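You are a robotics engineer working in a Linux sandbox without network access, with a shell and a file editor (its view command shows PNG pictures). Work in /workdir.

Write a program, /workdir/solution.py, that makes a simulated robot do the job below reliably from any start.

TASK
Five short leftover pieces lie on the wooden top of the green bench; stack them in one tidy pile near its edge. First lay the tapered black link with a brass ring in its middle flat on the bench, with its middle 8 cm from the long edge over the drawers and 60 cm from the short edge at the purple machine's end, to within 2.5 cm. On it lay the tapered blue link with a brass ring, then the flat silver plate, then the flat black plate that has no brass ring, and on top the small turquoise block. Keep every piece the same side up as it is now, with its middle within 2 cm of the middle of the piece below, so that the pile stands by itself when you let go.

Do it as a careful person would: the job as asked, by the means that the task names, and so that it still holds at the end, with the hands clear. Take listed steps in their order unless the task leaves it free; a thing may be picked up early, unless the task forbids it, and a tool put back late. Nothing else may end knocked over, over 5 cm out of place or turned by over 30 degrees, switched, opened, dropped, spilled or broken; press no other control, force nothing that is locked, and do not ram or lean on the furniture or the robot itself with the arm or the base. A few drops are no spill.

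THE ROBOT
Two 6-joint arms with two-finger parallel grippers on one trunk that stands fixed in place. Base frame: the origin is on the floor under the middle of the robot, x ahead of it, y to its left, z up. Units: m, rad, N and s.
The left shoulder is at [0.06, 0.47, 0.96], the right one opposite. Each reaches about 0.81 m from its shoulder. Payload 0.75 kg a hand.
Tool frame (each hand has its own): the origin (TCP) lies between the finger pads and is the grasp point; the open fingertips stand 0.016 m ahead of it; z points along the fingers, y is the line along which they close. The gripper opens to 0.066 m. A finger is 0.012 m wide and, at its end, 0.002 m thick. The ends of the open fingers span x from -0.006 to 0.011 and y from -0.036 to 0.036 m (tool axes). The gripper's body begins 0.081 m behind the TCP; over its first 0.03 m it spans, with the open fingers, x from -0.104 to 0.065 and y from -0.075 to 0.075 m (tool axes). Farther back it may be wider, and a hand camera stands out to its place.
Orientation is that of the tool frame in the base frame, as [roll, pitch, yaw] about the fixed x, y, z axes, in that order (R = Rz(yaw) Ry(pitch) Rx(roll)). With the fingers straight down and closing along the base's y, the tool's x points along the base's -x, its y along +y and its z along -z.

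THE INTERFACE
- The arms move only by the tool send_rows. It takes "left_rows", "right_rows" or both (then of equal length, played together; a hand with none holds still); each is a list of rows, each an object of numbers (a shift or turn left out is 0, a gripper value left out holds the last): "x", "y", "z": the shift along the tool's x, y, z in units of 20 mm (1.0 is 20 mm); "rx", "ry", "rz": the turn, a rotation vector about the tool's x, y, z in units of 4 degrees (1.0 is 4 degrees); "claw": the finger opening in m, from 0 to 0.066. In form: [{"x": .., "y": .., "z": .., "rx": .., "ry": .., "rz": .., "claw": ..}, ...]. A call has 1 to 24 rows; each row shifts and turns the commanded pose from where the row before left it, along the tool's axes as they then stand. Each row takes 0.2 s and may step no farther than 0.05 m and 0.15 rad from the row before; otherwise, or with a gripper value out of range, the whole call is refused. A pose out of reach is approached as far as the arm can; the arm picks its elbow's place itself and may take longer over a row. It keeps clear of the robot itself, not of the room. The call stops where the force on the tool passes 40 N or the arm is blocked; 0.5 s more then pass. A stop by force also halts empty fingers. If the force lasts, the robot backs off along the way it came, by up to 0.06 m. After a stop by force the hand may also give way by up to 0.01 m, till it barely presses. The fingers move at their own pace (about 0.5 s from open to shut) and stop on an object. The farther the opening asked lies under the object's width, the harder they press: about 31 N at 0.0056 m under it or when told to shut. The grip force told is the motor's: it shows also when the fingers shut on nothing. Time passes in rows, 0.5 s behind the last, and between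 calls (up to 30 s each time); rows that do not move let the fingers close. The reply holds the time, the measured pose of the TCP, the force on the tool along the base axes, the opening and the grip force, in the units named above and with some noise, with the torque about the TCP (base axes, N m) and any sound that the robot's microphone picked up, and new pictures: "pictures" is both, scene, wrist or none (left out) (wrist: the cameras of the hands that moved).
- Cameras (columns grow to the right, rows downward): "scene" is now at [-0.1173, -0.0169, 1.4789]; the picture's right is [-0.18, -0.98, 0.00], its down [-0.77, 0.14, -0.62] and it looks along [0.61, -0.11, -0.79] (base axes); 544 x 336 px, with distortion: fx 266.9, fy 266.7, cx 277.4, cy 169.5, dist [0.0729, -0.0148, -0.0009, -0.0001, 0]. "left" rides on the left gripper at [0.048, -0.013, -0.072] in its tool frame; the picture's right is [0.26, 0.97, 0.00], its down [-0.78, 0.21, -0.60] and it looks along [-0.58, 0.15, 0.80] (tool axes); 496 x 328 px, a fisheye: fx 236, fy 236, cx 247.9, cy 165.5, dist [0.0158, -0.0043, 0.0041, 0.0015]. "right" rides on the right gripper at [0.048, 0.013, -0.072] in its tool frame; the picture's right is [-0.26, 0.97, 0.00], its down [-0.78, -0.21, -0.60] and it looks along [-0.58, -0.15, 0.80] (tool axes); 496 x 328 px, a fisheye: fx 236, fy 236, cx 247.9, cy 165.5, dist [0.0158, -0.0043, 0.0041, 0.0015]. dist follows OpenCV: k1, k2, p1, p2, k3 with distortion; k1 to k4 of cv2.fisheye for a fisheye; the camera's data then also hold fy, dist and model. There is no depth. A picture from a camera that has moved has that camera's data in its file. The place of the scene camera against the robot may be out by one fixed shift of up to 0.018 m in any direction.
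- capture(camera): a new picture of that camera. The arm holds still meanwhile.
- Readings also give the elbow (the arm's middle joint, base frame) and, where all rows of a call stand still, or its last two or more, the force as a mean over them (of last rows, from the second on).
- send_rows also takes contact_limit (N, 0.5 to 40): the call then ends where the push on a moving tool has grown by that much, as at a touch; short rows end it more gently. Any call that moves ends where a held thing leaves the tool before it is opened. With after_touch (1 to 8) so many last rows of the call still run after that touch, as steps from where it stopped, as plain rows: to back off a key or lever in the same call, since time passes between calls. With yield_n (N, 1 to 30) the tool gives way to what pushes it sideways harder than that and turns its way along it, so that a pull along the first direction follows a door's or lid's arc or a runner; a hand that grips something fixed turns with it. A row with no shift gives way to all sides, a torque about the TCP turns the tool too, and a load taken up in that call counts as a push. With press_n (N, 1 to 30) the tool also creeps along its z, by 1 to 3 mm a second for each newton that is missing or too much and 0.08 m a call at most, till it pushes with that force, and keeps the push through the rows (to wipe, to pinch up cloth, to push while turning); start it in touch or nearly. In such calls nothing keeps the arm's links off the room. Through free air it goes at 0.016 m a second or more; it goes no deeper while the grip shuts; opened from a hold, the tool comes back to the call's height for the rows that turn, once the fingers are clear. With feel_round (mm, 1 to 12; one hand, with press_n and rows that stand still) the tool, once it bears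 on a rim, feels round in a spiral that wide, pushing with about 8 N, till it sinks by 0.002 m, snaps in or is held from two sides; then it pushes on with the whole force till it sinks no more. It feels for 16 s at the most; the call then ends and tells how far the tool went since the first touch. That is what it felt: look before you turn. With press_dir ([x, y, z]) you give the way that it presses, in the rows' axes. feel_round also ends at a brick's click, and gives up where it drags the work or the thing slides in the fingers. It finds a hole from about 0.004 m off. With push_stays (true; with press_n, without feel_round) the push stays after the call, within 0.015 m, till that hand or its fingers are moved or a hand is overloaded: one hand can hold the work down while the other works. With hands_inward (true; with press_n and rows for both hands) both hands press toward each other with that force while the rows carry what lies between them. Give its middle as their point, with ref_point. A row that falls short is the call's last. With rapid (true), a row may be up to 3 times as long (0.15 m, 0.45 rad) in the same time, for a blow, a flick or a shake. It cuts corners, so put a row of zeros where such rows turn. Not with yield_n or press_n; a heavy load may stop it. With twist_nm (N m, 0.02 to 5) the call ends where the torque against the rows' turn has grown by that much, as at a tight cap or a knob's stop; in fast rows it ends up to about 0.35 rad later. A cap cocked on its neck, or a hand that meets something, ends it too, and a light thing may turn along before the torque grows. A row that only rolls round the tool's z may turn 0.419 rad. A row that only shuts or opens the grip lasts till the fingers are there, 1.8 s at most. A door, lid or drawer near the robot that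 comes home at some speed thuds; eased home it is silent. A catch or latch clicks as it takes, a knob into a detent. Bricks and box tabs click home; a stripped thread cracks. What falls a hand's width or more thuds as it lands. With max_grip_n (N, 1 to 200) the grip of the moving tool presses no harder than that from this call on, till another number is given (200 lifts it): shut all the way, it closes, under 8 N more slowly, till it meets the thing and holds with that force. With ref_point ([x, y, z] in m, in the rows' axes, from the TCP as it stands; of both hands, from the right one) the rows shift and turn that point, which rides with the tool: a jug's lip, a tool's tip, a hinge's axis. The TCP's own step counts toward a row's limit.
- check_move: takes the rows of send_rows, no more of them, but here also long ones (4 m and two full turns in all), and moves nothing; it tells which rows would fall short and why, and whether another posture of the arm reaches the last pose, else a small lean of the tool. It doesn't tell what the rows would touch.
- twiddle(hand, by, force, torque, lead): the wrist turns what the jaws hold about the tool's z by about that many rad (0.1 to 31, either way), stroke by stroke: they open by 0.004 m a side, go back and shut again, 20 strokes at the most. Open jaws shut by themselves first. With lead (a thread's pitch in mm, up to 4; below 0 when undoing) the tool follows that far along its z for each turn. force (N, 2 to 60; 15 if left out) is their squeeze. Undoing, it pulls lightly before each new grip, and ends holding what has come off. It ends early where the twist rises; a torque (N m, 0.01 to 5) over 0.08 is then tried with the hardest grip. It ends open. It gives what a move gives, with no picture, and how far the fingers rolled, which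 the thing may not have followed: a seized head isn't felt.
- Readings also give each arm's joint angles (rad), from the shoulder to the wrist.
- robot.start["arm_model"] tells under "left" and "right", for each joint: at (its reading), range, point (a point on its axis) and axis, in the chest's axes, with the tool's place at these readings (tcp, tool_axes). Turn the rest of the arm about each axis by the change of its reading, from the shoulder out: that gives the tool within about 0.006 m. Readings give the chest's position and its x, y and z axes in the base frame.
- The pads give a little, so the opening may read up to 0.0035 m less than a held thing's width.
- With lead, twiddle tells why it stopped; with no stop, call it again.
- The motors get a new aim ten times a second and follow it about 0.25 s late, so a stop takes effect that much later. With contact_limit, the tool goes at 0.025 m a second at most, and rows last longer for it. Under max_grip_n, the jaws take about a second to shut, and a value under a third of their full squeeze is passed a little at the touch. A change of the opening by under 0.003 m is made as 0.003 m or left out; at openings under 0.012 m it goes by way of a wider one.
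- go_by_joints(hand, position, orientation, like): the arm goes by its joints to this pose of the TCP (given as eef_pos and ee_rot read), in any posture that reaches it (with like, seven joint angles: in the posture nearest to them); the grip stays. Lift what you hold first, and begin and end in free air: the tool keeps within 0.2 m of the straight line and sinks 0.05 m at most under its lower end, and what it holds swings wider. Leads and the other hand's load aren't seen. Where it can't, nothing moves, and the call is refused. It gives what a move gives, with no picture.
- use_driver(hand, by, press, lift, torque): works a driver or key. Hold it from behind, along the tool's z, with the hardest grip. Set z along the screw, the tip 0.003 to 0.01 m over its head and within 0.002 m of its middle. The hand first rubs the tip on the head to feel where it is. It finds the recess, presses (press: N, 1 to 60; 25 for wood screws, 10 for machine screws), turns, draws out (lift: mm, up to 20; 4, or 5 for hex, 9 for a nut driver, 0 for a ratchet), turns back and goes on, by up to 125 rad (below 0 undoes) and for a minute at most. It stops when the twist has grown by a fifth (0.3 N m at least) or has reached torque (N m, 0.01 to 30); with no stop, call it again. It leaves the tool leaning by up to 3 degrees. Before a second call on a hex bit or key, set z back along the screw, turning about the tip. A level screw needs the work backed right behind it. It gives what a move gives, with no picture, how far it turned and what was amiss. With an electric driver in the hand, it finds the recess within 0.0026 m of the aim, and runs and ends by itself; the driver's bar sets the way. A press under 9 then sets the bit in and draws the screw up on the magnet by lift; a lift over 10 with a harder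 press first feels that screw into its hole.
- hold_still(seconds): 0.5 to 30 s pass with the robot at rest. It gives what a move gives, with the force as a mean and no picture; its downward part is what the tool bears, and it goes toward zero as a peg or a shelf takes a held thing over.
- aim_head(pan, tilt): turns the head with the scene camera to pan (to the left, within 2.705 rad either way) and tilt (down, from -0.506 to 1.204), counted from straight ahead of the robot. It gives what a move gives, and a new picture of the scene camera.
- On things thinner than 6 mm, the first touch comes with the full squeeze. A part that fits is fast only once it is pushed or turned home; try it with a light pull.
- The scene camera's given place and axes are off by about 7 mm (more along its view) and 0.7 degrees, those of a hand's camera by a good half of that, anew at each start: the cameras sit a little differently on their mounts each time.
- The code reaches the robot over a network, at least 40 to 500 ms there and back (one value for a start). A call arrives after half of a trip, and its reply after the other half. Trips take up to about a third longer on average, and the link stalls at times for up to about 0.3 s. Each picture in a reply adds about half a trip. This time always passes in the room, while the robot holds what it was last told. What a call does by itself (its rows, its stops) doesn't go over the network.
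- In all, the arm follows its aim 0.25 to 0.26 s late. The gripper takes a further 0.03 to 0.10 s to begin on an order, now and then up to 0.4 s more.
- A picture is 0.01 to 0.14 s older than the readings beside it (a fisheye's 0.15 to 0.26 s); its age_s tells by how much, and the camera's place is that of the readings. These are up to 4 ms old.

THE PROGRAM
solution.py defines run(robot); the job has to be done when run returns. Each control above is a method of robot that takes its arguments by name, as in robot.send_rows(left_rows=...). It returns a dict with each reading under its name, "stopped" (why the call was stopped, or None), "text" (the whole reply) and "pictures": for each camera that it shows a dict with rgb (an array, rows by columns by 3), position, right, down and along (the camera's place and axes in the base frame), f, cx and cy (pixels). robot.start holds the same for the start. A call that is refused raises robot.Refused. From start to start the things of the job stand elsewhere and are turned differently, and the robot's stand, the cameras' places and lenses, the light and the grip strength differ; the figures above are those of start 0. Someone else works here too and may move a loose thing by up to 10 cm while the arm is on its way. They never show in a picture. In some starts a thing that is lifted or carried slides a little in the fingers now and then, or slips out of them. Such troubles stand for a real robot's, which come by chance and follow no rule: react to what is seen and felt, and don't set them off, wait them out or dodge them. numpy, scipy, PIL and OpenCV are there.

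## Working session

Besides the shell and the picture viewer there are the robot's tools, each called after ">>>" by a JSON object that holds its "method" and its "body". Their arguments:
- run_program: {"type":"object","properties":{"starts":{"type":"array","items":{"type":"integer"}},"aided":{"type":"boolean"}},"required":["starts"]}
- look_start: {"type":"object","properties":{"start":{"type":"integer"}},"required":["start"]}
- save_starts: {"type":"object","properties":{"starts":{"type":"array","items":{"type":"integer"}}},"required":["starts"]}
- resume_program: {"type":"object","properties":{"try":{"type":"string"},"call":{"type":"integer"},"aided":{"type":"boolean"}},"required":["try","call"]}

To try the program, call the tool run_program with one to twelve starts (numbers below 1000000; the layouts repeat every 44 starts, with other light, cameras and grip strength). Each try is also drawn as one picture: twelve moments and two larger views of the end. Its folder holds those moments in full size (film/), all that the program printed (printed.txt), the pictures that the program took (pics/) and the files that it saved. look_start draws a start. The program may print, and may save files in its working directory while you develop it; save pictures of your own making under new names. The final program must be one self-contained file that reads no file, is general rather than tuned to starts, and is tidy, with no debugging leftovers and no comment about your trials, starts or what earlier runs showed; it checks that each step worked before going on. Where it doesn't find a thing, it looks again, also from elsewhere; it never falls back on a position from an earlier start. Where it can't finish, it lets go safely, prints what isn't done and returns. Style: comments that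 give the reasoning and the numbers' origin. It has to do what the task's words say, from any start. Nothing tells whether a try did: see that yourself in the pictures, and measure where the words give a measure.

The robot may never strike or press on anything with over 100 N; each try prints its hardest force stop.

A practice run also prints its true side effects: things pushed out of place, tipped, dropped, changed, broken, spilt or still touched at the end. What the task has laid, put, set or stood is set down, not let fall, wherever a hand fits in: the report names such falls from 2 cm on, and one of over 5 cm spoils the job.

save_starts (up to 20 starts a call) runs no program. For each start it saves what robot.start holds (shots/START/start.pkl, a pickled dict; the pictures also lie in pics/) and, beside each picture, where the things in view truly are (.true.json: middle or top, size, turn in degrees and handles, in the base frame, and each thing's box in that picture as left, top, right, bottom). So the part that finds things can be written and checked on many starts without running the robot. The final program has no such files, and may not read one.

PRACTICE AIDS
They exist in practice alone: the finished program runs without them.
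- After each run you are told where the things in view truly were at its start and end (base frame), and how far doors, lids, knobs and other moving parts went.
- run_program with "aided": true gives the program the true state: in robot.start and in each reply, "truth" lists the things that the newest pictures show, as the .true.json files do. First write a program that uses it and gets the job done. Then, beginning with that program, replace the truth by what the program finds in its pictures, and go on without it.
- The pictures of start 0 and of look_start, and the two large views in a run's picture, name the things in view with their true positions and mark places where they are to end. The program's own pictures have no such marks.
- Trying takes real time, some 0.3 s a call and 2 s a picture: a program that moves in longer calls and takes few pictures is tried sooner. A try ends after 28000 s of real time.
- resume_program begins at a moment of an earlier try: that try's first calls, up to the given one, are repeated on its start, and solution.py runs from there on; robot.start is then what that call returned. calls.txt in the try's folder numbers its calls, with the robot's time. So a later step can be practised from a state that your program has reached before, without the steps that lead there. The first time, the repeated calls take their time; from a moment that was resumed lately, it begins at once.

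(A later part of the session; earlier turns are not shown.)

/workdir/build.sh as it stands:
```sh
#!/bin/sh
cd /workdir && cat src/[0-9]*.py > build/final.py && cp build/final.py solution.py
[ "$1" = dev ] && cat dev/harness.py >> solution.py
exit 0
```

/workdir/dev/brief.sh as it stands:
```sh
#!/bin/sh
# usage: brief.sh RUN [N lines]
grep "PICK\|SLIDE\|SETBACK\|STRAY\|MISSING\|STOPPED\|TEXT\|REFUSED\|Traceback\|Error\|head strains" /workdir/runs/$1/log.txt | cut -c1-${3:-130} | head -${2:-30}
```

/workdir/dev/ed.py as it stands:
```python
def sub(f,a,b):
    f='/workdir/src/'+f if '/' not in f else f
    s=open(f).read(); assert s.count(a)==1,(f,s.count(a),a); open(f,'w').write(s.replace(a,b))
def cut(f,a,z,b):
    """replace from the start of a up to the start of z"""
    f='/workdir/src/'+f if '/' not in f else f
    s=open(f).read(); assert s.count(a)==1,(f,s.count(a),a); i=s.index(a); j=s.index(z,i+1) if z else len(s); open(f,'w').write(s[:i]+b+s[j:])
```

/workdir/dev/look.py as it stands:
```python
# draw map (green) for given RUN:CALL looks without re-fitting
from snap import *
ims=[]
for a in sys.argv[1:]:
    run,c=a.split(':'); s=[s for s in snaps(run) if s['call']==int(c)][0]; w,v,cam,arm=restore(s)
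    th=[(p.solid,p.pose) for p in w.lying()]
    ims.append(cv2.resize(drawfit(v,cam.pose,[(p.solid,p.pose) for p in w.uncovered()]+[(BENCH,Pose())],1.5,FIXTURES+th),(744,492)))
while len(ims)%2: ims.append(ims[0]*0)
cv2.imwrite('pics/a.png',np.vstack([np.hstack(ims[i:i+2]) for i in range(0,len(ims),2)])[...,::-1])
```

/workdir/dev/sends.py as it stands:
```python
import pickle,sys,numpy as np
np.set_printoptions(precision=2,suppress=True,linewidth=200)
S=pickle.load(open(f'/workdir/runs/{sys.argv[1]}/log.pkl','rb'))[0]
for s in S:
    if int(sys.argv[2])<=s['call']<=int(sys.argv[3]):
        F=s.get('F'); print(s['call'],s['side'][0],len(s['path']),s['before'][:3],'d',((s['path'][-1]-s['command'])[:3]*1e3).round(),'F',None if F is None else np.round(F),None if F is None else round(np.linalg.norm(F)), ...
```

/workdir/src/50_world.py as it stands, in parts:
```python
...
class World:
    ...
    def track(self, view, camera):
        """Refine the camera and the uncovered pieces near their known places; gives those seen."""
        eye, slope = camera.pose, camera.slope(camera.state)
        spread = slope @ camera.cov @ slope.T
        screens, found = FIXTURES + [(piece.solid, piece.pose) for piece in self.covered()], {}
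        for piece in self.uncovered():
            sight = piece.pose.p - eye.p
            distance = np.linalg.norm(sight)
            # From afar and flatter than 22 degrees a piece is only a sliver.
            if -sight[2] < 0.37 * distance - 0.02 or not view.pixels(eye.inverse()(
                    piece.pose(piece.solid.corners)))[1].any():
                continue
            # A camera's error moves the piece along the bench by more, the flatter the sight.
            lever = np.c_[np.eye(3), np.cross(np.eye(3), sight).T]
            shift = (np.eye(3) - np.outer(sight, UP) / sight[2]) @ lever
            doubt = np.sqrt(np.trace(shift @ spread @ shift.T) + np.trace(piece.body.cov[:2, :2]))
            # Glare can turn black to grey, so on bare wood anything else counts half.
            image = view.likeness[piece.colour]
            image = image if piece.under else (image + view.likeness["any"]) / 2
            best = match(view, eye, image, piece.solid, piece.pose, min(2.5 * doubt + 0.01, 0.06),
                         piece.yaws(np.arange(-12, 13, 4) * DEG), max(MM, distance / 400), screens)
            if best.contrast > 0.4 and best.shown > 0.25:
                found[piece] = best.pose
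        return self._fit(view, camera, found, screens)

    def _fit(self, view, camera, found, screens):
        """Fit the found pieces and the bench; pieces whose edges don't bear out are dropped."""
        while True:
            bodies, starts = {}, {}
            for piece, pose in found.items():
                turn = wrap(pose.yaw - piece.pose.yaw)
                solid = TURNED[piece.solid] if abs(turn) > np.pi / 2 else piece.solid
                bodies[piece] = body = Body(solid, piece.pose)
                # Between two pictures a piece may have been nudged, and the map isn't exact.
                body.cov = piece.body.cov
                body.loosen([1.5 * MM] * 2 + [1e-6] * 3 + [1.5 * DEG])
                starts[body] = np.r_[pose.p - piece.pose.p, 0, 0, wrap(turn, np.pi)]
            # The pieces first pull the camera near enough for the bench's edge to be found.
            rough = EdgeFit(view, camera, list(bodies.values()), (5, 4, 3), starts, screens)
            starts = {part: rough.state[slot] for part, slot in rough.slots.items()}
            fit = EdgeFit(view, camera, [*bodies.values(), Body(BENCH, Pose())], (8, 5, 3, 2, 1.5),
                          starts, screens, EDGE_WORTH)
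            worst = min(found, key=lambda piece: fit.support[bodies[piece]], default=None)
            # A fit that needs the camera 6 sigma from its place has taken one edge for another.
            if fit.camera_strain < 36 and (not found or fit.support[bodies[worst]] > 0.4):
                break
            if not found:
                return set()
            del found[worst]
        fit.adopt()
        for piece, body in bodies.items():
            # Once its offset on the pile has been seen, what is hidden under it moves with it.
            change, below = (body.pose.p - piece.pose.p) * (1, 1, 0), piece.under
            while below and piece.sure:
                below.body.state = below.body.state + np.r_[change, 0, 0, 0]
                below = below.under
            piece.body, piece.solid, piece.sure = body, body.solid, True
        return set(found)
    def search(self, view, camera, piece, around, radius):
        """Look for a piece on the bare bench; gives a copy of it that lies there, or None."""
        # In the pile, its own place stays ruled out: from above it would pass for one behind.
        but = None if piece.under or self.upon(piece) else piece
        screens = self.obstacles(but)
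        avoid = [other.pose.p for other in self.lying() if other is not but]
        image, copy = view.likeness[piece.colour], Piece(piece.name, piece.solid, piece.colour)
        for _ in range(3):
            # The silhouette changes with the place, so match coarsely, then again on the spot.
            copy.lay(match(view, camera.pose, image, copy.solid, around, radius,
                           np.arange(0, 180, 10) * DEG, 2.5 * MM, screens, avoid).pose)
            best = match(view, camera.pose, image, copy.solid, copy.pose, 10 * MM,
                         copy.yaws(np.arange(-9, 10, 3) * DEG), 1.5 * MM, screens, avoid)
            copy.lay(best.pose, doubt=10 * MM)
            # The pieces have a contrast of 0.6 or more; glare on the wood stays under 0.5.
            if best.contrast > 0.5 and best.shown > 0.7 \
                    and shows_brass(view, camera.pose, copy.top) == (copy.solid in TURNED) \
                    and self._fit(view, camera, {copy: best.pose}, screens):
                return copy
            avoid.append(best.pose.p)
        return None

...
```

View /workdir/pics/a.png

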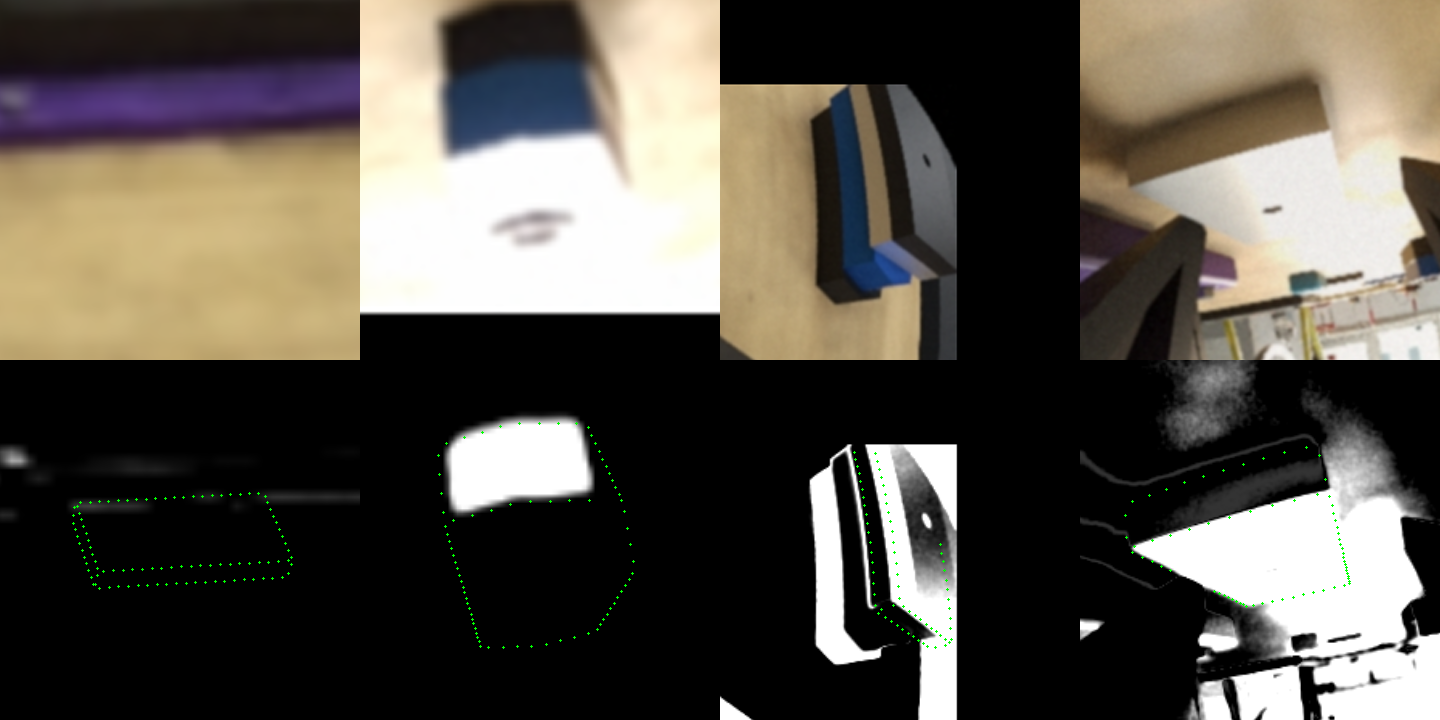

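```bash
cd /workdir; python - <<'E'
import re,glob,numpy as np
H=[];W=[];L=[];St=[]
for f in glob.glob('runs/011_*/log.txt'):
    for l in open(f):
        if int(l.split()[0])>300: break
        m=re.search(r'su ?\[([\d ]*)\]',l)
        if not m: continue
        v=list(map(int,m.group(1).split()))
        if 'head' in l: H+=v[:-1]
        elif 'look' in l:
            W+=v[:-1]; St+=list(map(int,re.search(r'strain\[([-\d ]*)\]',l).group(1).split()))
        else: L+=v
for n,a in(('head',H),('wrist',W),('load',L),('strain',St)): print(n,len(a),sorted(a)[:14],sorted(a)[-8:],np.percentile(a,[10,50]))
E
grep "STOPPED" runs/011_start1/log.txt | cut -c1-420 | head -1; grep "PICK\|STOPPED\|PUT" runs/011_start1/log.txt | cut -c1-90 | tail -9
```

```text
head 93 [75, 76, 81, 85, 90, 92, 93, 93, 93, 93, 93, 94, 94, 94] [100, 100, 100, 100, 100, 100, 100, 100] [93. 99.]
wrist 259 [47, 48, 50, 51, 52, 56, 57, 62, 64, 73, 75, 77, 77, 78] [100, 100, 100, 100, 100, 100, 100, 100] [81. 97.]
load 99 [74, 76, 77, 81, 81, 81, 81, 84, 91, 91, 94, 94, 94, 96] [100, 100, 100, 100, 100, 100, 100, 100] [ 93.4 100. ]
strain 180 [0, 0, 0, 0, 0, 0, 0, 0, 0, 0, 0, 0, 0, 0] [3, 3, 3, 4, 4, 4, 5, 10] [0. 0.]
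267 STOPPED stopped in row 3 (left hand): the force on the tool passed its limit at 40 N (the readings are from after the stop); the commanded pose is now the measured one
173 PUT skew 0
177 PUT skew 0
197 PICK black plate left lean 22 skew 0 aside 0 q [-0.64 0.75 1.09 -0.31 1.09 -2.13]
213 PUT skew 0
237 PICK turquoise block left lean -45 skew 0 aside 4 q [-0.38 1.12 0.57 -0.73 1.21 1.32]
263 PUT skew 0
267 STOPPED stopped in row 3 (left hand): the force on the tool passed its limit at 40 N (
268 STOPPED stopped in row 3 (left hand): the force on the tool passed its limit at 40 N (
269 STOPPED stopped in row 3 (left hand): the force on the tool passed its limit at 40 N (
```

```bash
cd /workdir; export PYTHONPATH=$PYTHONPATH:dev; python - <<'E'
from ed import *
f='50_world.py'
sub(f,"""            if best.contrast > 0.4 and best.shown > 0.25:
                found[piece] = best.pose
""","""            if best.contrast > 0.3 and best.shown > 0.25:
                found[piece] = best
""")
sub(f,"for piece, pose in found.items():","for piece, (pose, _, _) in found.items():")
sub(f,"{copy: best.pose}","{copy: best}")
cut(f,"            worst = min(found","                break\n            if not found",'''            # The more glare has washed out a piece's colour, the more of its edges have to show.
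            proof = {piece: fit.support[bodies[piece]] - max(0.75 - found[piece].contrast, 0)
                     for piece in found}
            # A fit that needs the camera 6 sigma from its place has taken one edge for another.
            if fit.camera_strain < 36 and min(proof.values(), default=1) > 0.4:
''')
sub(f,"            del found[worst]\n","            del found[min(proof, key=proof.get)]\n")
E
./build.sh dev; (python dev/t_track.py 011_start0:999 011_start9:200 010_start5:999 > /tmp/a.txt 2>&1 &) ; python dev/t_track.py 011_start1:999 011_start13:200 010_start0:226 2>&1 | tail -30; sleep 15; cat /tmp/a.txt
```

```text
011_start1 68 [57.3 71.9 81.  88.1]
 miss 011_start13 117 blue link  0.32 1.00 d0.24
 miss 011_start13 122 blue link  0.33 1.00 d0.23
 miss 011_start13 126 blue link  0.43 0.60 d0.25
011_start13 81 [47.4 50.4 75.1 86. ]
 miss 010_start0 197 black plate  0.40 0.93 d0.20
 miss 010_start0 203 black plate  0.36 0.95 d0.15
 miss 010_start0 212 black plate  0.42 0.98 d0.18
010_start0 55 [63.5 72.5 80.1 86.5]
011_start0 52 [38.9 55.  76.9 86.1]
 miss 011_start9 21 turquoise block  0.69 0.98 d0.29
 miss 011_start9 28 black link  0.63 1.00 d0.11
 miss 011_start9 91 silver plate head 0.12 0.68 d0.85
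 miss 011_start9 116 blue link  0.15 1.00 d0.25
 miss 011_start9 123 blue link  0.15 1.00 d0.25
 miss 011_start9 130 blue link  0.87 0.49 d0.17
011_start9 77 [36.3 62.6 76.6 84. ]
 miss 010_start5 184 silver plate  0.39 1.00 d0.10
 miss 010_start5 317 black plate  0.51 0.48 d0.14
010_start5 103 [42.8 53.1 67.3 82.2]
```

>>> {"method": "run_program", "body": {"starts": [9,13,11,14,19,8], "aided": true}}

```text
start 9: the program ran to its end; ended at 489 s after 255 calls; force stops 0; side effects: none; picture: runs/012_start9/film.png
truly, at the start (base frame, m): rocker link middle [0.357, -0.068, 0.908], turned 90.0 degrees; wheel bench middle [0.594, 0.15, 0.45], turned -90.0 degrees; rocker link middle [0.472, 0.155, 0.908], turned 90.0 degrees; brake adapter middle [0.434, -0.275, 0.905], turned 90.0 degrees; brake adapter middle [0.474, 0.067, 0.905], turned -180.0 degrees; hose block middle [0.574, -0.112, 0.91], turned 90.0 degrees; spoke clamp jaw middle [0.472, -0.43, 0.965], slid to 0.0 (shut 0.0, open 0.034); spoke clamp lever middle [0.54, -0.43, 1.002], turned to 0.0 degrees (shut 0.0, open 60.0); spoke tension meter middle [0.402, 0.45, 0.91], turned -90.0 degrees; wheel bench upper right drawer middle [0.491, -0.214, 0.714], slid to 0.0 (shut 0.0, open 0.38); rotor feeler middle [0.664, 0.025, 0.995], slid to 0.0 (shut 0.0, open 0.02); thread rolling die middle [0.514, -0.504, 0.962], turned to 0.0 degrees (shut 0.0, open 360.0); gauge needle middle [0.672, 0.045, 1.07], turned to 135.0 degrees (shut 0.0, open 270.0); rag middle [0.68, -0.247, 0.903], its own corners [[0.749, -0.317, 0.906], [0.751, -0.179, 0.905], [0.612, -0.176, 0.903], [0.61, -0.315, 0.904]], 100% lying open
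truly, at the end (base frame, m): rocker link middle [0.332, -0.048, 0.908], turned 89.0 degrees; wheel bench middle [0.594, 0.15, 0.45], turned -90.0 degrees; rocker link middle [0.334, -0.05, 0.924], turned 89.0 degrees; brake adapter middle [0.335, -0.047, 0.937], turned 89.0 degrees; brake adapter middle [0.335, -0.042, 0.947], turned 89.0 degrees; hose block middle [0.341, -0.044, 0.962], turned 89.0 degrees; red spoke key middle [0.35, 0.65, 0.904], turned -70.0 degrees; rim feeler middle [0.538, 0.73, 1.09], slid to 0.0 (shut 0.0, open 0.02); spoke threader crank middle [0.5, -0.603, 0.944], turned to 0.0 degrees (shut 0.0, open 360.0); spoke tension meter middle [0.402, 0.45, 0.91], turned -90.0 degrees; thread rolling die middle [0.514, -0.504, 0.962], turned to 0.0 degrees (shut 0.0, open 360.0); spoke clamp jaw middle [0.472, -0.43, 0.965], slid to 0.0 (shut 0.0, open 0.034); spoke clamp lever middle [0.54, -0.43, 1.002], turned to 0.0 degrees (shut 0.0, open 60.0)
truly, parts that move: spoke clamp jaw slides from 0 (shut) to 34 (open) mm: 0 at the start, 0 to 0 on the way, 0 at the end; spoke clamp lever turns from 0 (shut) to 60 (open) degrees: 0 at the start, 0 to 0 on the way, 0 at the end; wheel bench upper right drawer slides from 0 (shut) to 380 (open) mm: 0 at the start, 0 to 0 on the way, 0 at the end; rotor feeler slides from 0 (shut) to 20 (open) mm: 0 at the start, 0 to 0 on the way, 0 at the end; thread rolling die turns from 0 (shut) to 360 (open) degrees: 0 at the start, 0 to 0 on the way, 0 at the end; gauge needle turns from 0 (shut) to 270 (open) degrees: 135 at the start, 135 to 135 on the way, 135 at the end; rim feeler slides from 0 (shut) to 20 (open) mm: 0 at the start, 0 to 0 on the way, 0 at the end; spoke threader crank turns from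 0 (shut) to 360 (open) degrees: 0 at the start, 0 to 0 on the way, 0 at the end
Setback: the turquoise block is out of this grip's reach
The pile stands.

start 13: the program ran to its end; ended at 487 s after 273 calls; force stops 0; side effects: none; picture: runs/012_start13/film.png
truly, at the start (base frame, m): rocker link middle [0.451, -0.07, 0.908], turned 90.0 degrees; wheel bench middle [0.594, 0.15, 0.45], turned -90.0 degrees; rocker link middle [0.386, 0.129, 0.908], turned 90.0 degrees; brake adapter middle [0.364, -0.316, 0.905], turned 90.0 degrees; brake adapter middle [0.476, 0.235, 0.905], turned -180.0 degrees; hose block middle [0.528, -0.112, 0.91], turned 90.0 degrees; spoke clamp jaw middle [0.472, -0.43, 0.965], slid to 0.0 (shut 0.0, open 0.034); spoke clamp lever middle [0.54, -0.43, 1.002], turned to 0.0 degrees (shut 0.0, open 60.0); thread rolling die middle [0.514, -0.504, 0.962], turned to 0.0 degrees (shut 0.0, open 360.0); wheel bench upper right drawer middle [0.491, -0.214, 0.714], slid to 0.0 (shut 0.0, open 0.38); gauge needle middle [0.672, 0.045, 1.07], turned to 135.0 degrees (shut 0.0, open 270.0); rotor feeler middle [0.664, 0.025, 0.995], slid to 0.0 (shut 0.0, open 0.02); rag middle [0.68, -0.247, 0.903], its own corners [[0.749, -0.317, 0.906], [0.751, -0.179, 0.905], [0.612, -0.176, 0.903], [0.61, -0.315, 0.904]], 100% lying open; spoke tension meter middle [0.456, 0.45, 0.91], turned -90.0 degrees
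truly, at the end (base frame, m): rocker link middle [0.333, -0.049, 0.908], turned 90.0 degrees; wheel bench middle [0.594, 0.15, 0.45], turned -90.0 degrees; rocker link middle [0.336, -0.052, 0.924], turned 91.0 degrees; brake adapter middle [0.337, -0.051, 0.937], turned 90.0 degrees; brake adapter middle [0.336, -0.052, 0.947], turned -90.0 degrees; hose block middle [0.342, -0.05, 0.962], turned 91.0 degrees; red spoke key middle [0.35, 0.65, 0.904], turned -70.0 degrees; spoke threader crank middle [0.5, -0.603, 0.944], turned to 0.0 degrees (shut 0.0, open 360.0); thread rolling die middle [0.514, -0.504, 0.962], turned to 0.0 degrees (shut 0.0, open 360.0); spoke clamp jaw middle [0.472, -0.43, 0.965], slid to 0.0 (shut 0.0, open 0.034); spoke tension meter middle [0.456, 0.45, 0.91], turned -90.0 degrees; spoke clamp lever middle [0.54, -0.43, 1.002], turned to 0.0 degrees (shut 0.0, open 60.0)
truly, parts that move: spoke clamp jaw slides from 0 (shut) to 34 (open) mm: 0 at the start, 0 to 0 on the way, 0 at the end; spoke clamp lever turns from 0 (shut) to 60 (open) degrees: 0 at the start, 0 to 0 on the way, 0 at the end; thread rolling die turns from 0 (shut) to 360 (open) degrees: 0 at the start, 0 to 0 on the way, 0 at the end; wheel bench upper right drawer slides from 0 (shut) to 380 (open) mm: 0 at the start, 0 to 0 on the way, 0 at the end; gauge needle turns from 0 (shut) to 270 (open) degrees: 135 at the start, 135 to 135 on the way, 135 at the end; rotor feeler slides from 0 (shut) to 20 (open) mm: 0 at the start, 0 to 0 on the way, 0 at the end; rim feeler slides from 0 (shut) to 20 (open) mm: 0 at the start, 0 to 0 on the way, 0 at the end; spoke threader crank turns from 0 (shut) to 360 (open) degrees: 0 at the start, 0 to 0 on the way, 0 at the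 end
Setback: the right hand is held up
The pile stands.

start 11: the program ran to its end; ended at 398 s after 231 calls; force stops 0; side effects: none; picture: runs/012_start11/film.png
truly, at the start (base frame, m): rocker link middle [0.3, -0.141, 0.908], turned 90.0 degrees; wheel bench middle [0.594, 0.15, 0.45], turned -90.0 degrees; rocker link middle [0.335, 0.143, 0.908], turned 90.0 degrees; brake adapter middle [0.369, -0.178, 0.905], turned 90.0 degrees; brake adapter middle [0.455, 0.106, 0.905], turned -180.0 degrees; hose block middle [0.546, -0.085, 0.91], turned 90.0 degrees; gauge needle middle [0.672, 0.045, 1.07], turned to 135.0 degrees (shut 0.0, open 270.0); spoke clamp jaw middle [0.472, -0.43, 0.965], slid to 0.0 (shut 0.0, open 0.034); rotor feeler middle [0.664, 0.025, 0.995], slid to 0.0 (shut 0.0, open 0.02); spoke tension meter middle [0.403, 0.45, 0.91], turned -90.0 degrees; spoke clamp lever middle [0.54, -0.43, 1.002], turned to 0.0 degrees (shut 0.0, open 60.0); wheel bench upper right drawer middle [0.491, -0.214, 0.714], slid to 0.0 (shut 0.0, open 0.38)
truly, at the end (base frame, m): rocker link middle [0.332, -0.049, 0.908], turned 90.0 degrees; wheel bench middle [0.594, 0.15, 0.45], turned -90.0 degrees; rocker link middle [0.333, -0.052, 0.924], turned 90.0 degrees; brake adapter middle [0.333, -0.05, 0.937], turned 90.0 degrees; brake adapter middle [0.333, -0.046, 0.947], turned 90.0 degrees; hose block middle [0.337, -0.05, 0.962], turned 90.0 degrees; red spoke key middle [0.35, 0.65, 0.904], turned -70.0 degrees; spoke threader crank middle [0.5, -0.603, 0.944], turned to 0.0 degrees (shut 0.0, open 360.0); spoke tension meter middle [0.403, 0.45, 0.91], turned -90.0 degrees; thread rolling die middle [0.514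, -0.504, 0.962], turned to 0.0 degrees (shut 0.0, open 360.0); spoke clamp jaw middle [0.472, -0.43, 0.965], slid to 0.0 (shut 0.0, open 0.034); spoke clamp lever middle [0.54, -0.43, 1.002], turned to 0.0 degrees (shut 0.0, open 60.0)
truly, parts that move: gauge needle turns from 0 (shut) to 270 (open) degrees: 135 at the start, 135 to 135 on the way, 135 at the end; spoke clamp jaw slides from 0 (shut) to 34 (open) mm: 0 at the start, 0 to 0 on the way, 0 at the end; rotor feeler slides from 0 (shut) to 20 (open) mm: 0 at the start, 0 to 0 on the way, 0 at the end; spoke clamp lever turns from 0 (shut) to 60 (open) degrees: 0 at the start, 0 to 0 on the way, 0 at the end; wheel bench upper right drawer slides from 0 (shut) to 380 (open) mm: 0 at the start, 0 to 0 on the way, 0 at the end; rim feeler slides from 0 (shut) to 20 (open) mm: 0 at the start, 0 to 0 on the way, 0 at the end; spoke threader crank turns from 0 (shut) to 360 (open) degrees: 0 at the start, 0 to 0 on the way, 0 at the end; thread rolling die turns from 0 (shut) to 360 (open) degrees: 0 at the start, 0 to 0 on the way, 0 at the end
Setback: the blue link isn't where it was
The pile stands.

start 14: the program ran to its end; ended at 523 s after 248 calls; force stops 0; side effects: none; picture: runs/012_start14/film.png
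truly, at the start (base frame, m): rocker link middle [0.334, 0.036, 0.908], turned 90.0 degrees; wheel bench middle [0.644, 0.25, 0.45], turned -90.0 degrees; rocker link middle [0.347, 0.16, 0.908], turned 90.0 degrees; brake adapter middle [0.479, -0.307, 0.905], turned 90.0 degrees; brake adapter middle [0.49, 0.306, 0.905], turned -180.0 degrees; hose block middle [0.559, 0.181, 0.91], turned 90.0 degrees; spoke tension meter middle [0.462, 0.55, 0.91], turned -90.0 degrees; spoke clamp jaw middle [0.522, -0.33, 0.965], slid to 0.0 (shut 0.0, open 0.034); gauge needle middle [0.722, 0.145, 1.07], turned to 135.0 degrees (shut 0.0, open 270.0); rotor feeler middle [0.714, 0.125, 0.995], slid to 0.0 (shut 0.0, open 0.02); spoke clamp lever middle [0.59, -0.33, 1.002], turned to 0.0 degrees (shut 0.0, open 60.0); wheel bench upper right drawer middle [0.541, -0.114, 0.714], slid to 0.0 (shut 0.0, open 0.38)
truly, at the end (base frame, m): rocker link middle [0.384, 0.048, 0.908], turned 90.0 degrees; wheel bench middle [0.644, 0.25, 0.45], turned -90.0 degrees; rocker link middle [0.385, 0.048, 0.924], turned 90.0 degrees; brake adapter middle [0.387, 0.051, 0.937], turned -90.0 degrees; brake adapter middle [0.386, 0.052, 0.947], turned 90.0 degrees; hose block middle [0.387, 0.05, 0.962], turned 90.0 degrees; red spoke key middle [0.4, 0.75, 0.904], turned -70.0 degrees; spoke tension meter middle [0.462, 0.55, 0.91], turned -90.0 degrees; rim feeler middle [0.588, 0.83, 1.09], slid to 0.0 (shut 0.0, open 0.02); spoke threader crank middle [0.55, -0.503, 0.944], turned to 0.0 degrees (shut 0.0, open 360.0)
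truly, parts that move: spoke clamp jaw slides from 0 (shut) to 34 (open) mm: 0 at the start, 0 to 0 on the way, 0 at the end; gauge needle turns from 0 (shut) to 270 (open) degrees: 135 at the start, 135 to 135 on the way, 135 at the end; rotor feeler slides from 0 (shut) to 20 (open) mm: 0 at the start, 0 to 0 on the way, 0 at the end; spoke clamp lever turns from 0 (shut) to 60 (open) degrees: 0 at the start, 0 to 0 on the way, 0 at the end; wheel bench upper right drawer slides from 0 (shut) to 380 (open) mm: 0 at the start, 0 to 0 on the way, 0 at the end; spoke threader crank turns from 0 (shut) to 360 (open) degrees: 0 at the start, 0 to 0 on the way, 0 at the end; rim feeler slides from 0 (shut) to 20 (open) mm: 0 at the start, 0 to 0 on the way, 0 at the end; wheel in the truing stand turns from 0 (shut) to 360 (open) degrees: 0 at the start, 0 to 0 on the way, 0 at the end
Setback: the black link isn't where it was
The pile stands.

start 19: the program ran to its end; ended at 411 s after 229 calls; force stops 0; side effects: none; picture: runs/012_start19/film.png
truly, at the start (base frame, m): rocker link middle [0.486, 0.047, 0.908], turned 90.0 degrees; wheel bench middle [0.644, 0.3, 0.45], turned -90.0 degrees; rocker link middle [0.375, 0.236, 0.908], turned 90.0 degrees; brake adapter middle [0.334, -0.143, 0.905], turned 90.0 degrees; brake adapter middle [0.518, 0.258, 0.905], turned -180.0 degrees; hose block middle [0.658, 0.134, 0.91], turned 90.0 degrees; spoke clamp lever middle [0.59, -0.28, 1.002], turned to 0.0 degrees (shut 0.0, open 60.0); rotor feeler middle [0.714, 0.175, 0.995], slid to 0.0 (shut 0.0, open 0.02); wheel bench upper right drawer middle [0.541, -0.064, 0.714], slid to 0.0 (shut 0.0, open 0.38)
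truly, at the end (base frame, m): rocker link middle [0.382, 0.098, 0.908], turned 90.0 degrees; wheel bench middle [0.644, 0.3, 0.45], turned -90.0 degrees; rocker link middle [0.383, 0.097, 0.924], turned 90.0 degrees; brake adapter middle [0.384, 0.099, 0.937], turned 90.0 degrees; brake adapter middle [0.381, 0.099, 0.947], turned -89.0 degrees; hose block middle [0.382, 0.098, 0.962], turned 89.0 degrees; red spoke key middle [0.4, 0.8, 0.904], turned -70.0 degrees; spoke tension meter middle [0.454, 0.6, 0.91], turned -90.0 degrees; rim feeler middle [0.588, 0.88, 1.09], slid to 0.0 (shut 0.0, open 0.02); spoke threader crank middle [0.55, -0.453, 0.944], turned to 0.0 degrees (shut 0.0, open 360.0)
truly, parts that move: spoke clamp lever turns from 0 (shut) to 60 (open) degrees: 0 at the start, 0 to 0 on the way, 0 at the end; rotor feeler slides from 0 (shut) to 20 (open) mm: 0 at the start, 0 to 0 on the way, 0 at the end; wheel bench upper right drawer slides from 0 (shut) to 380 (open) mm: 0 at the start, 0 to 0 on the way, 0 at the end; spoke threader crank turns from 0 (shut) to 360 (open) degrees: 0 at the start, 0 to 0 on the way, 0 at the end; rim feeler slides from 0 (shut) to 20 (open) mm: 0 at the start, 0 to 0 on the way, 0 at the end; rotor on the gauge turns from 0 (shut) to 360 (open) degrees: 0 at the start, 0 to 0 on the way, 0 at the end; spoke clamp jaw slides from 0 (shut) to 34 (open) mm: 0 at the start, 0 to 0 on the way, 0 at the end; thread rolling die turns from 0 (shut) to 360 (open) degrees: 0 at the start, 0 to 0 on the way, 0 at the end
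Setback: the black plate isn't where it was
The pile stands.

start 8: the program ran to its end; ended at 1357 s after 613 calls; force stops 0; side effects: none; picture: runs/012_start8/film.png
truly, at the start (base frame, m): rocker link middle [0.397, 0.031, 0.908], turned 90.0 degrees; wheel bench middle [0.644, 0.25, 0.45], turned -90.0 degrees; rocker link middle [0.489, 0.081, 0.908], turned 90.0 degrees; brake adapter middle [0.462, -0.144, 0.905], turned 90.0 degrees; brake adapter middle [0.352, 0.315, 0.905], turned -180.0 degrees; hose block middle [0.595, 0.188, 0.91], turned 90.0 degrees; spoke clamp jaw middle [0.522, -0.33, 0.965], slid to 0.0 (shut 0.0, open 0.034); spoke clamp lever middle [0.59, -0.33, 1.002], turned to 0.0 degrees (shut 0.0, open 60.0); gauge needle middle [0.722, 0.145, 1.07], turned to 135.0 degrees (shut 0.0, open 270.0); rotor feeler middle [0.714, 0.125, 0.995], slid to 0.0 (shut 0.0, open 0.02); spoke tension meter middle [0.456, 0.55, 0.91], turned -90.0 degrees
truly, at the end (base frame, m): rocker link middle [0.384, 0.052, 0.908], turned 91.0 degrees; wheel bench middle [0.644, 0.25, 0.45], turned -90.0 degrees; rocker link middle [0.385, 0.052, 0.924], turned 90.0 degrees; brake adapter middle [0.386, 0.055, 0.937], turned 90.0 degrees; brake adapter middle [0.388, 0.054, 0.947], turned -90.0 degrees; hose block middle [0.392, 0.054, 0.962], turned 89.0 degrees; red spoke key middle [0.4, 0.75, 0.904], turned -70.0 degrees; spoke tension meter middle [0.456, 0.55, 0.91], turned -90.0 degrees; rim feeler middle [0.588, 0.83, 1.09], slid to 0.0 (shut 0.0, open 0.02); spoke threader crank middle [0.55, -0.503, 0.944], turned to 0.0 degrees (shut 0.0, open 360.0)
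truly, parts that move: spoke clamp jaw slides from 0 (shut) to 34 (open) mm: 0 at the start, 0 to 0 on the way, 0 at the end; spoke clamp lever turns from 0 (shut) to 60 (open) degrees: 0 at the start, 0 to 0 on the way, 0 at the end; gauge needle turns from 0 (shut) to 270 (open) degrees: 135 at the start, 135 to 135 on the way, 135 at the end; rotor feeler slides from 0 (shut) to 20 (open) mm: 0 at the start, 0 to 0 on the way, 0 at the end; rim feeler slides from 0 (shut) to 20 (open) mm: 0 at the start, 0 to 0 on the way, 0 at the end; spoke threader crank turns from 0 (shut) to 360 (open) degrees: 0 at the start, 0 to 0 on the way, 0 at the end; rotor on the gauge turns from 0 (shut) to 360 (open) degrees: 0 at the start, 0 to 0 on the way, 0 at the end; wheel bench upper right drawer slides from 0 (shut) to 380 (open) mm: 0 at the start, 0 to 0 on the way, 0 at the end
Setback: stopped in row 6 (left hand): the held thing left the tool; the commanded pose is now the measured one
Setback: the blue link isn't where it was
Setback: stopped in row 16 (left hand): the held thing left the tool; the commanded pose is now the measured one
Setback: the silver plate doesn't show on the pile
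Setback: the blue link isn't where it was
The pile stands.
```

```bash
cd /workdir; dev/brief.sh 012_start8 40 130 | grep -v TEXT; echo; dev/brief.sh 012_start13 40 130 | grep -v TEXT | tail -5; echo; dev/brief.sh 012_start9 40 130 | grep -v TEXT | tail -4
```

```text
 16 PICK black link left lean 12 skew 0 aside 0 q [-0.87 0.81 0.94 -0.14 1.23 -2.40]
 54 PICK blue link left lean 22 skew 0 aside 0 q [-0.62 0.87 0.88 -0.34 1.17 -2.13]
 68 STOPPED stopped in row 6 (left hand): the held thing left the tool; the commanded pose is now the measured one
 68 SETBACK in _send stopped in row 6 (left hand): the held thing left the tool; the commanded pose is now the measured one
 77 PICK blue link left lean -22 skew 0 aside 0 q [-0.62 0.85 0.91 -0.34 1.15 0.98]
 84 SETBACK in pick the blue link isn't where it was
 91 PICK blue link left lean 12 skew 0 aside 0 q [-0.77 0.91 0.77 -0.15 1.31 -2.37]
133 PICK silver plate right lean 22 skew 0 aside 4 q [0.56 0.63 1.29 0.38 1.04 1.97]
178 PICK black plate left lean 12 skew 0 aside 0 q [-0.42 0.33 1.71 -0.10 1.28 -0.42]
194 STOPPED stopped in row 16 (left hand): the held thing left the tool; the commanded pose is now the measured one
194 SETBACK in _send stopped in row 16 (left hand): the held thing left the tool; the commanded pose is now the measured one
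203 PICK black plate left lean -45 skew -34 aside 0 q [-0.53 0.94 0.91 -0.81 1.42 1.78]
234 SETBACK in put the silver plate doesn't show on the pile
255 STRAY black link [84.1 595.1 0.0] [37.5 613.1 -0.0]
257 SURVEY blal[37 613 -0] 60 err[-1.5 0.0 -0.0] 0.4 | blul[86 594 0] 91 err[10.6 0.0 -0.0] 35.0 | silp[83 595 16] 90^ err[-13.7 5
262 STRAY silver plate [83.3 595.1 16.0] [100.3 529.6 0.0]
285 PICK blue link right lean 35 skew 0 aside 7 q [0.86 0.86 0.98 0.49 0.93 2.09]
291 SETBACK in pick the blue link isn't where it was
299 SLIDE[20.0 34.6 0.0] blue link left lean -0 skew 0 aside 0 q [-0.93 0.87 0.80 -0.01 1.47 1.17]
324 SLIDE[12.5 21.7 0.0] blue link left lean -0 skew 0 aside 0 q [-0.88 0.79 0.92 -0.00 1.41 -0.30]
345 PICK blue link left lean -12 skew -10 aside 0 q [-0.92 0.81 0.95 0.21 1.40 -1.78]
380 PICK silver plate right lean 30 skew 0 aside 0 q [0.75 0.98 0.72 0.49 1.35 1.68]
420 PICK black link left lean 0 skew 0 aside 0 q [-0.97 0.72 1.08 -0.01 1.33 1.09]
457 PICK blue link left lean 0 skew 0 aside 0 q [-0.70 0.49 1.46 -0.01 1.19 -1.50]
494 PICK silver plate right lean 30 skew 0 aside 0 q [0.69 0.53 1.52 0.52 0.84 1.90]
534 PICK black plate left lean -12 skew 0 aside 0 q [-0.66 0.81 0.95 -0.19 1.25 0.92]
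570 PICK turquoise block left lean 40 skew 0 aside 0 q [-0.27 1.00 0.75 -0.71 1.25 -1.70]

 94 PICK silver plate right lean -0 skew 0 aside 0 q [0.46 0.26 1.79 -0.02 1.11 -1.14]
137 PICK black plate left lean 22 skew 0 aside 0 q [-0.42 0.94 0.75 -0.20 1.80 -0.44]
178 PICK turquoise block right lean 12 skew 0 aside 4 q [0.61 1.08 0.45 0.14 1.51 2.15]
204 SETBACK in settle the right hand is held up
227 PICK turquoise block right lean 12 skew 0 aside 0 q [0.67 0.89 0.81 0.14 1.35 2.17]

157 PICK black plate left lean -22 skew 0 aside 0 q [-0.89 0.84 0.94 0.36 1.12 -0.97]
200 PICK turquoise block right lean -30 skew 0 aside 0 q [0.48 1.11 0.50 0.40 1.35 -1.14]
206 SETBACK in pick the turquoise block is out of this grip's reach
214 PICK turquoise block right lean 30 skew 0 aside 4 q [0.50 1.13 0.44 0.39 1.36 2.04]
```

View /workdir/runs/012_start8/film.png

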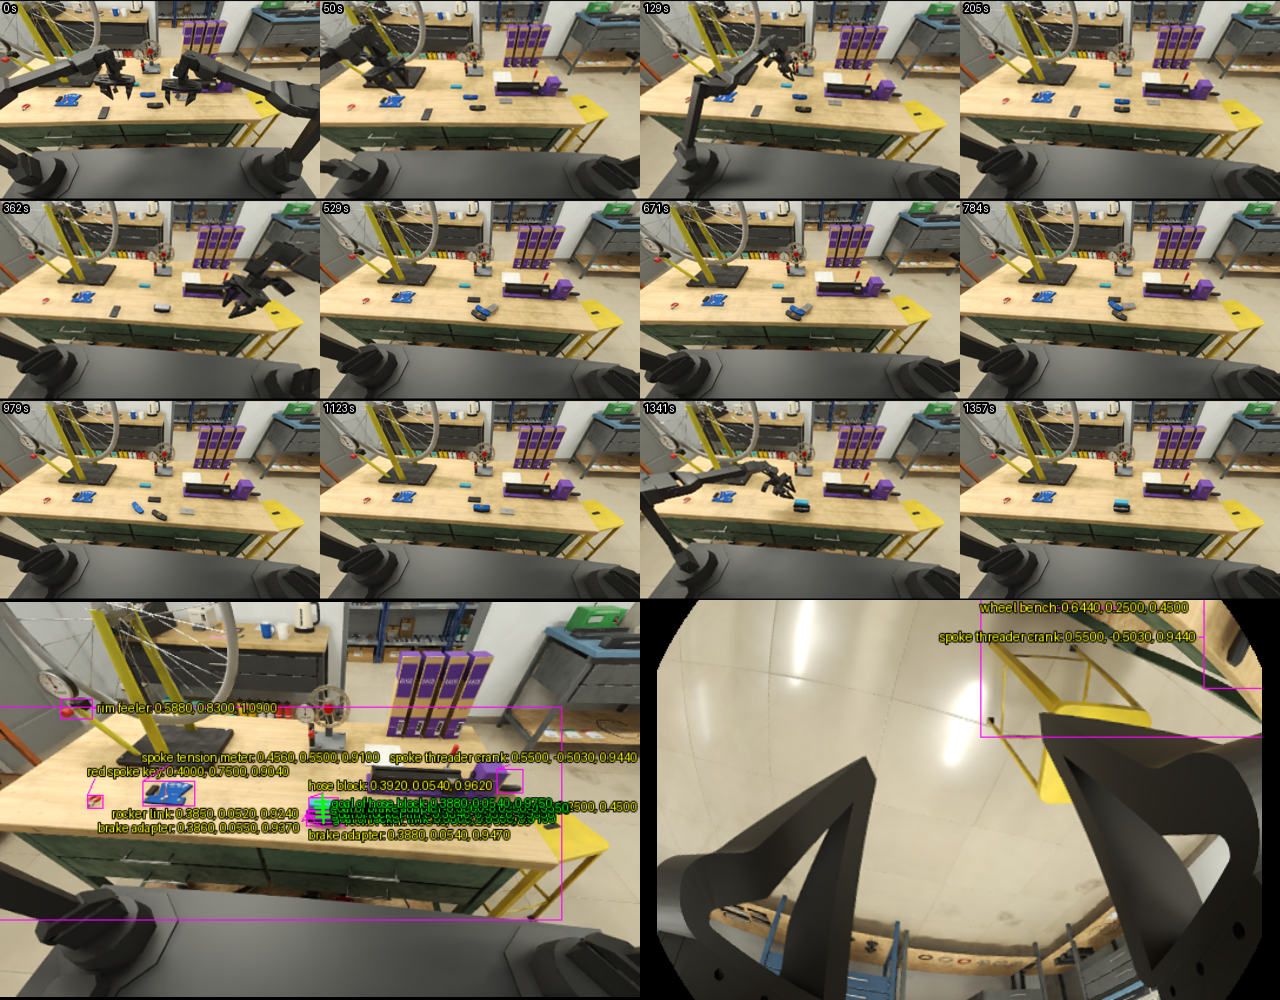

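```bash
cd /workdir; awk '$1>=191&&$1<=229' runs/012_start8/log.txt | grep -v "load su" | cut -c1-330 | sed 's/ lag .*//; s/ strain.*su\[[0-9 ]*\]//'
```

```text
191 PUT skew 0
192 look l hand[54 865 47] moved[0.2 0.0 -0.0][0.0 -0.1 -0.1]  LOAD[51.6 865.2 29.0] tilt[0.2 0.5] err[-0.4 0.2 -0.0] -0.3 :: 
193   settle n1 first [-0 0 -0] miss [-0.3 0.1 -0.2]
194 STOPPED stopped in row 16 (left hand): the held thing left the tool; the commanded pose is now the measured one
194 SETBACK in _send stopped in row 16 (left hand): the held thing left the tool; the commanded pose is now the measured one
195   grip 60 -> 60.5 hand [138.6 627.9 89.9]
203 head strain [0] sc [85/100 70/82 75/100] su [89 93 100 80] []
203 SURVEY blal[85 595 0] 90 err[1.9 -2.7 0.0] 0.2 | blul[86 594 16] 91^ err[2.4 -1.8 -0.2] 1.0 | silp[84 595 32] 90^ err[-0.9 0.3 -0.2] 1.3 | blap[136 622 -0] 90 err[-1.7 0.2 -0.0] 0.4 | turb[294 737 0] 91 err[-0.7 -0.6 0.0] 0.7  clutter 1
203 PICK black plate left lean -45 skew -34 aside 0 q [-0.53 0.94 0.91 -0.81 1.42 1.78]
204   grip 66 -> 66.0 hand [-78.7 1248.4 228.9]
210 look l hand[188 701 96] moved[0.5 2.5 -1.5][-0.4 0.5 -0.5]  :: silp[83 595 32] 90^ err[-1.7 0.1 -0.0] 0.6 | blap[136 622 -0] 90 err[-2.1 -0.0 -0.0] 0.3
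213   settle n3 first [1 3 -4] miss [1.8 -1.4 1.3]
214 look l hand[157 649 44] moved[0.2 -0.4 0.4][-0.2 0.1 -0.1]  :: blap[136 622 -0] 90 err[-2.4 0.0 -0.0] 0.4
219   settle n5 first [-1 -1 -4] miss [0.4 0.0 -0.7]
221 look l hand[140 629 19] moved[-0.2 -0.2 0.3][-0.0 0.0 -0.1]  :: blap[136 622 -0] 90 err[-2.0 0.2 -0.0] 0.3
222   settle n1 first [-0 -1 -1] miss [-0.1 -0.8 -0.5]
223   grip 0 -> 39.3 hand [142.1 629.3 16.3]
224 PUT skew 0
225 look l hand[144 629 43] moved[-0.0 0.1 -0.1][0.0 0.0 -0.0]  LOAD[132.7 613.3 27.6] tilt[0.2 -0.7] err[-2.4 0.3 -0.4] 0.2 TILT1 :: 
226   settle n1 first [-0 0 -1] miss [-0.1 0.4 -0.9]
227   carried to [139 626 42] 90
228 look l hand[139 645 86] moved[-0.3 -0.9 1.6][-0.3 -0.0 -0.1]  LOAD[138.6 624.9 70.6] tilt[-0.5 -0.0] err[-1.4 -2.1 1.6] 0.3 TILT1 :: 
228 look l hand[138 644 86] moved[-1.0 -1.8 1.4][-0.2 -0.2 -0.3]  LOAD[137.9 624.0 70.3] tilt[-0.4 -0.2] err[-2.1 -3.0 1.3] 0.1 TILT1 :: 
229   settle n1 first [-1 -1 1] miss [-0.5 -0.6 0.9]
```

```bash
cd /workdir; export PYTHONPATH=$PYTHONPATH:dev; python dev/look.py 012_start8:221 012_start8:225 012_start8:228 012_start8:255; python - <<'E'
import cv2; im=cv2.imread('/workdir/pics/a.png'); cv2.imwrite('/workdir/pics/a.png',cv2.resize(im,None,fx=.75,fy=.75,interpolation=cv2.INTER_AREA))
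E
```

```text
(no output)
```

View /workdir/pics/a.png

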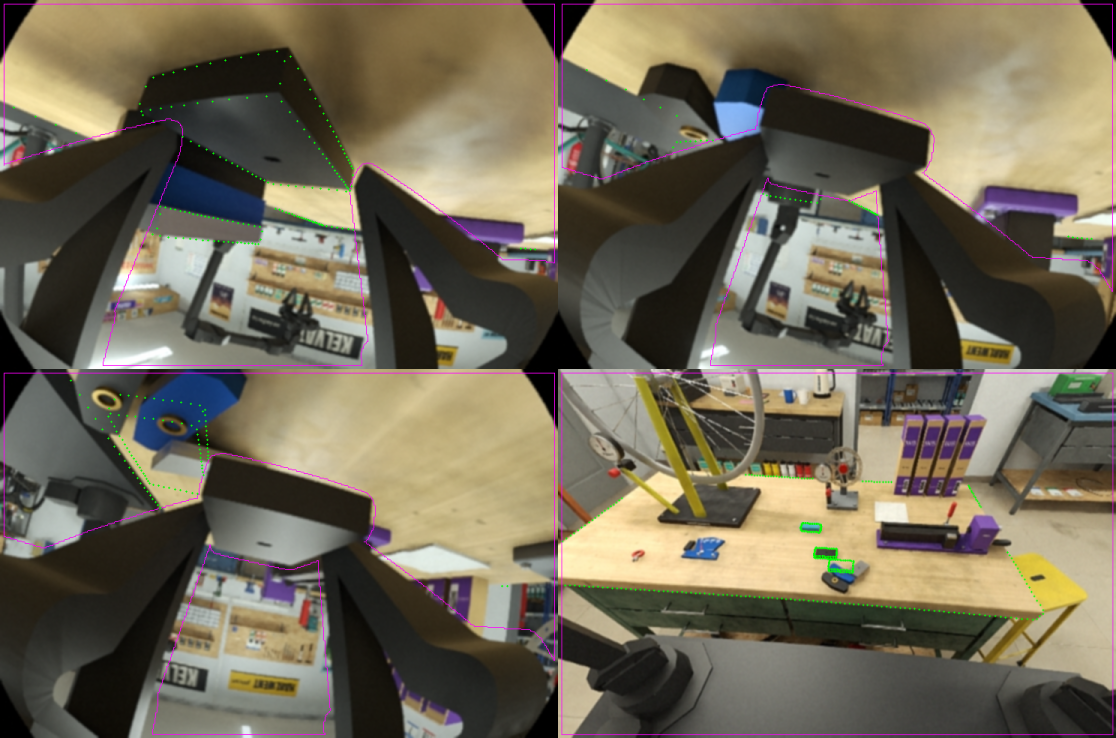

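```bash
cd /workdir; awk '$1>=193&&$1<=207' runs/012_start13/log.txt | grep -v "load su" | cut -c1-200 | sed 's/ strain.*su\[[0-9 ]*\]//'; python dev/sends.py 012_start13 195 205; awk '$1>=200&&$1<=206' runs/012_start9/log.txt | cut -c1-230; awk '$1>=214&&$1<=222' runs/012_start9/log.txt | cut -c1-230
```

```text
193 look r hand[273 536 18] moved[-0.1 0.5 -1.2][-0.1 0.2 0.1]  :: turb[278 537 0] 90 err[-0.4 -0.8 0.0] -0.0
195   settle n2 first [-1 2 -0] miss [-0.2 0.4 -0.8] lag [-5 1 3 10]
196   grip 0 -> 29.0 hand [274.3 535.2 20.3]
197 PUT skew 0
198 look r hand[276 535 44] moved[-0.0 -0.0 -0.0][-0.1 -0.0 -0.0]  LOAD[276.0 536.9 24.9] tilt[0.4 -0.4] err[-0.1 -0.1 0.9] 0.8 :: 
204 SETBACK in settle the right hand is held up
204 PUT skew 0
205 look r hand[261 527 92] moved[-0.5 0.1 0.3][0.1 -0.0 0.0]  LOAD[260.5 528.0 72.7] tilt[-0.5 0.0] err[-1.5 0.1 1.7] 0.8 TILT1 :: blap[93 598 41] 92^ err[7.3 0.5 -0.7] 
206   settle n1 first [0 -1 -2] miss [0.1 -0.9 -2.2] lag [8 12 -1 -10]
207   carried to [220 550 0] 90
195 r 3 [0.6  1.07 0.47] d [0. 0. 0.] F [21. 16. -1.] 26 z20 
196 r 6 [0.6  1.07 0.47] d [   0.   85. -183.] F [-25. -16.  -7.] 30 z20 L
197 r 2 [0.6  1.1  0.33] d [0. 0. 0.] F [-22. -14.  -6.] 27 z44 L
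198 r 7 [0.6  1.1  0.33] d [  0. -96. -80.] F [ 4.  4. -6.] 8 z44 L
199 r 3 [0.6  1.02 0.29] d [ 0. 53. -6.] F [-17. -12.  -5.] 21 z99 L
200 r 3 [0.6  1.06 0.23] d [ 0. -4. 39.] F [9. 6. 6.] 12 z96 L
201 r 3 [0.59 1.05 0.3 ] d [  5. -35. -25.] F [14. 10.  1.] 17 z86 L
202 r 3 [0.6  1.06 0.22] d [ 0. 42. 11.] F [5. 3. 6.] 8 z97 L
203 r 3 [0.6  1.06 0.25] d [  0. -46.   0.] F [13.  8. -3.] 16 z92 L
204 r 2 [0.6  1.06 0.26] d [0. 0. 0.] F [12.  7. -2.] 14 z91 L
205 r 1 [0.6  1.05 0.27] d [ -8. -18.  41.] F [31. 22.  7.] 38 z92 L
200 head strain [0] sc [58/100 78/100] su [95 100 80] []
200 SURVEY blal[78 604 -0] 89 err[-4.4 1.8 -0.0] 0.1 | blul[80 602 16] 89^ err[-4.1 1.5 -0.1] -0.1 | silp[84 605 32] 89^ err[-0.6 1.5 -0.1] 0.4 | blap[84 603 42] -91^ err[-1.4 -4.0 -0.1] 0.2 | turb[321 535 -0] 90 err[-2.6 -3.2 -0.
200 PICK turquoise block right lean -30 skew 0 aside 0 q [0.48 1.11 0.50 0.40 1.35 -1.14]
201   grip 50 -> 49.5 hand [-11.7 -44.4 236.7]
206 look r hand[317 462 111] moved[-4.3 -10.6 -5.4][-0.1 0.6 0.2] strain[3] sc[44/99 84/100] su[75 92 67]  :: blap[83 603 42] -91^ err[-1.9 -3.5 -0.0] 0.3 | turb[323 535 -0] 90 err[-1.3 -2.6 -0.0] 0.1
206 SETBACK in pick the turquoise block is out of this grip's reach
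214 head strain [0] sc [58/100 78/100] su [99 100 80] []
214 SURVEY blal[78 605 -0] 89 err[-4.2 3.3 -0.0] 0.1 | blul[80 603 16] 89^ err[-4.0 3.0 -0.1] -0.1 | silp[85 606 32] 89^ err[-0.5 3.0 -0.1] 0.4 | blap[84 604 42] -91^ err[-1.2 -2.5 0.0] 0.1 | turb[323 536 -0] 90 err[-1.5 -2.5 -0.0
214 PICK turquoise block right lean 30 skew 0 aside 4 q [0.50 1.13 0.44 0.39 1.36 2.04]
215   grip 50 -> 49.5 hand [-21.3 -48.6 234.2]
221 look r hand[319 480 122] moved[0.2 4.3 3.3][0.4 -0.4 -0.7] strain[1] sc[51/100 98/100] su[85 84 60]  :: blap[83 605 42] -91^ err[-1.8 -2.4 0.0] 0.2 | turb[323 535 -0] 90 err[-0.8 -3.3 -0.0] -0.2
222   settle n1 first [1 0 3] miss [1.3 0.3 3.0] lag [0 12 -7 3]
```

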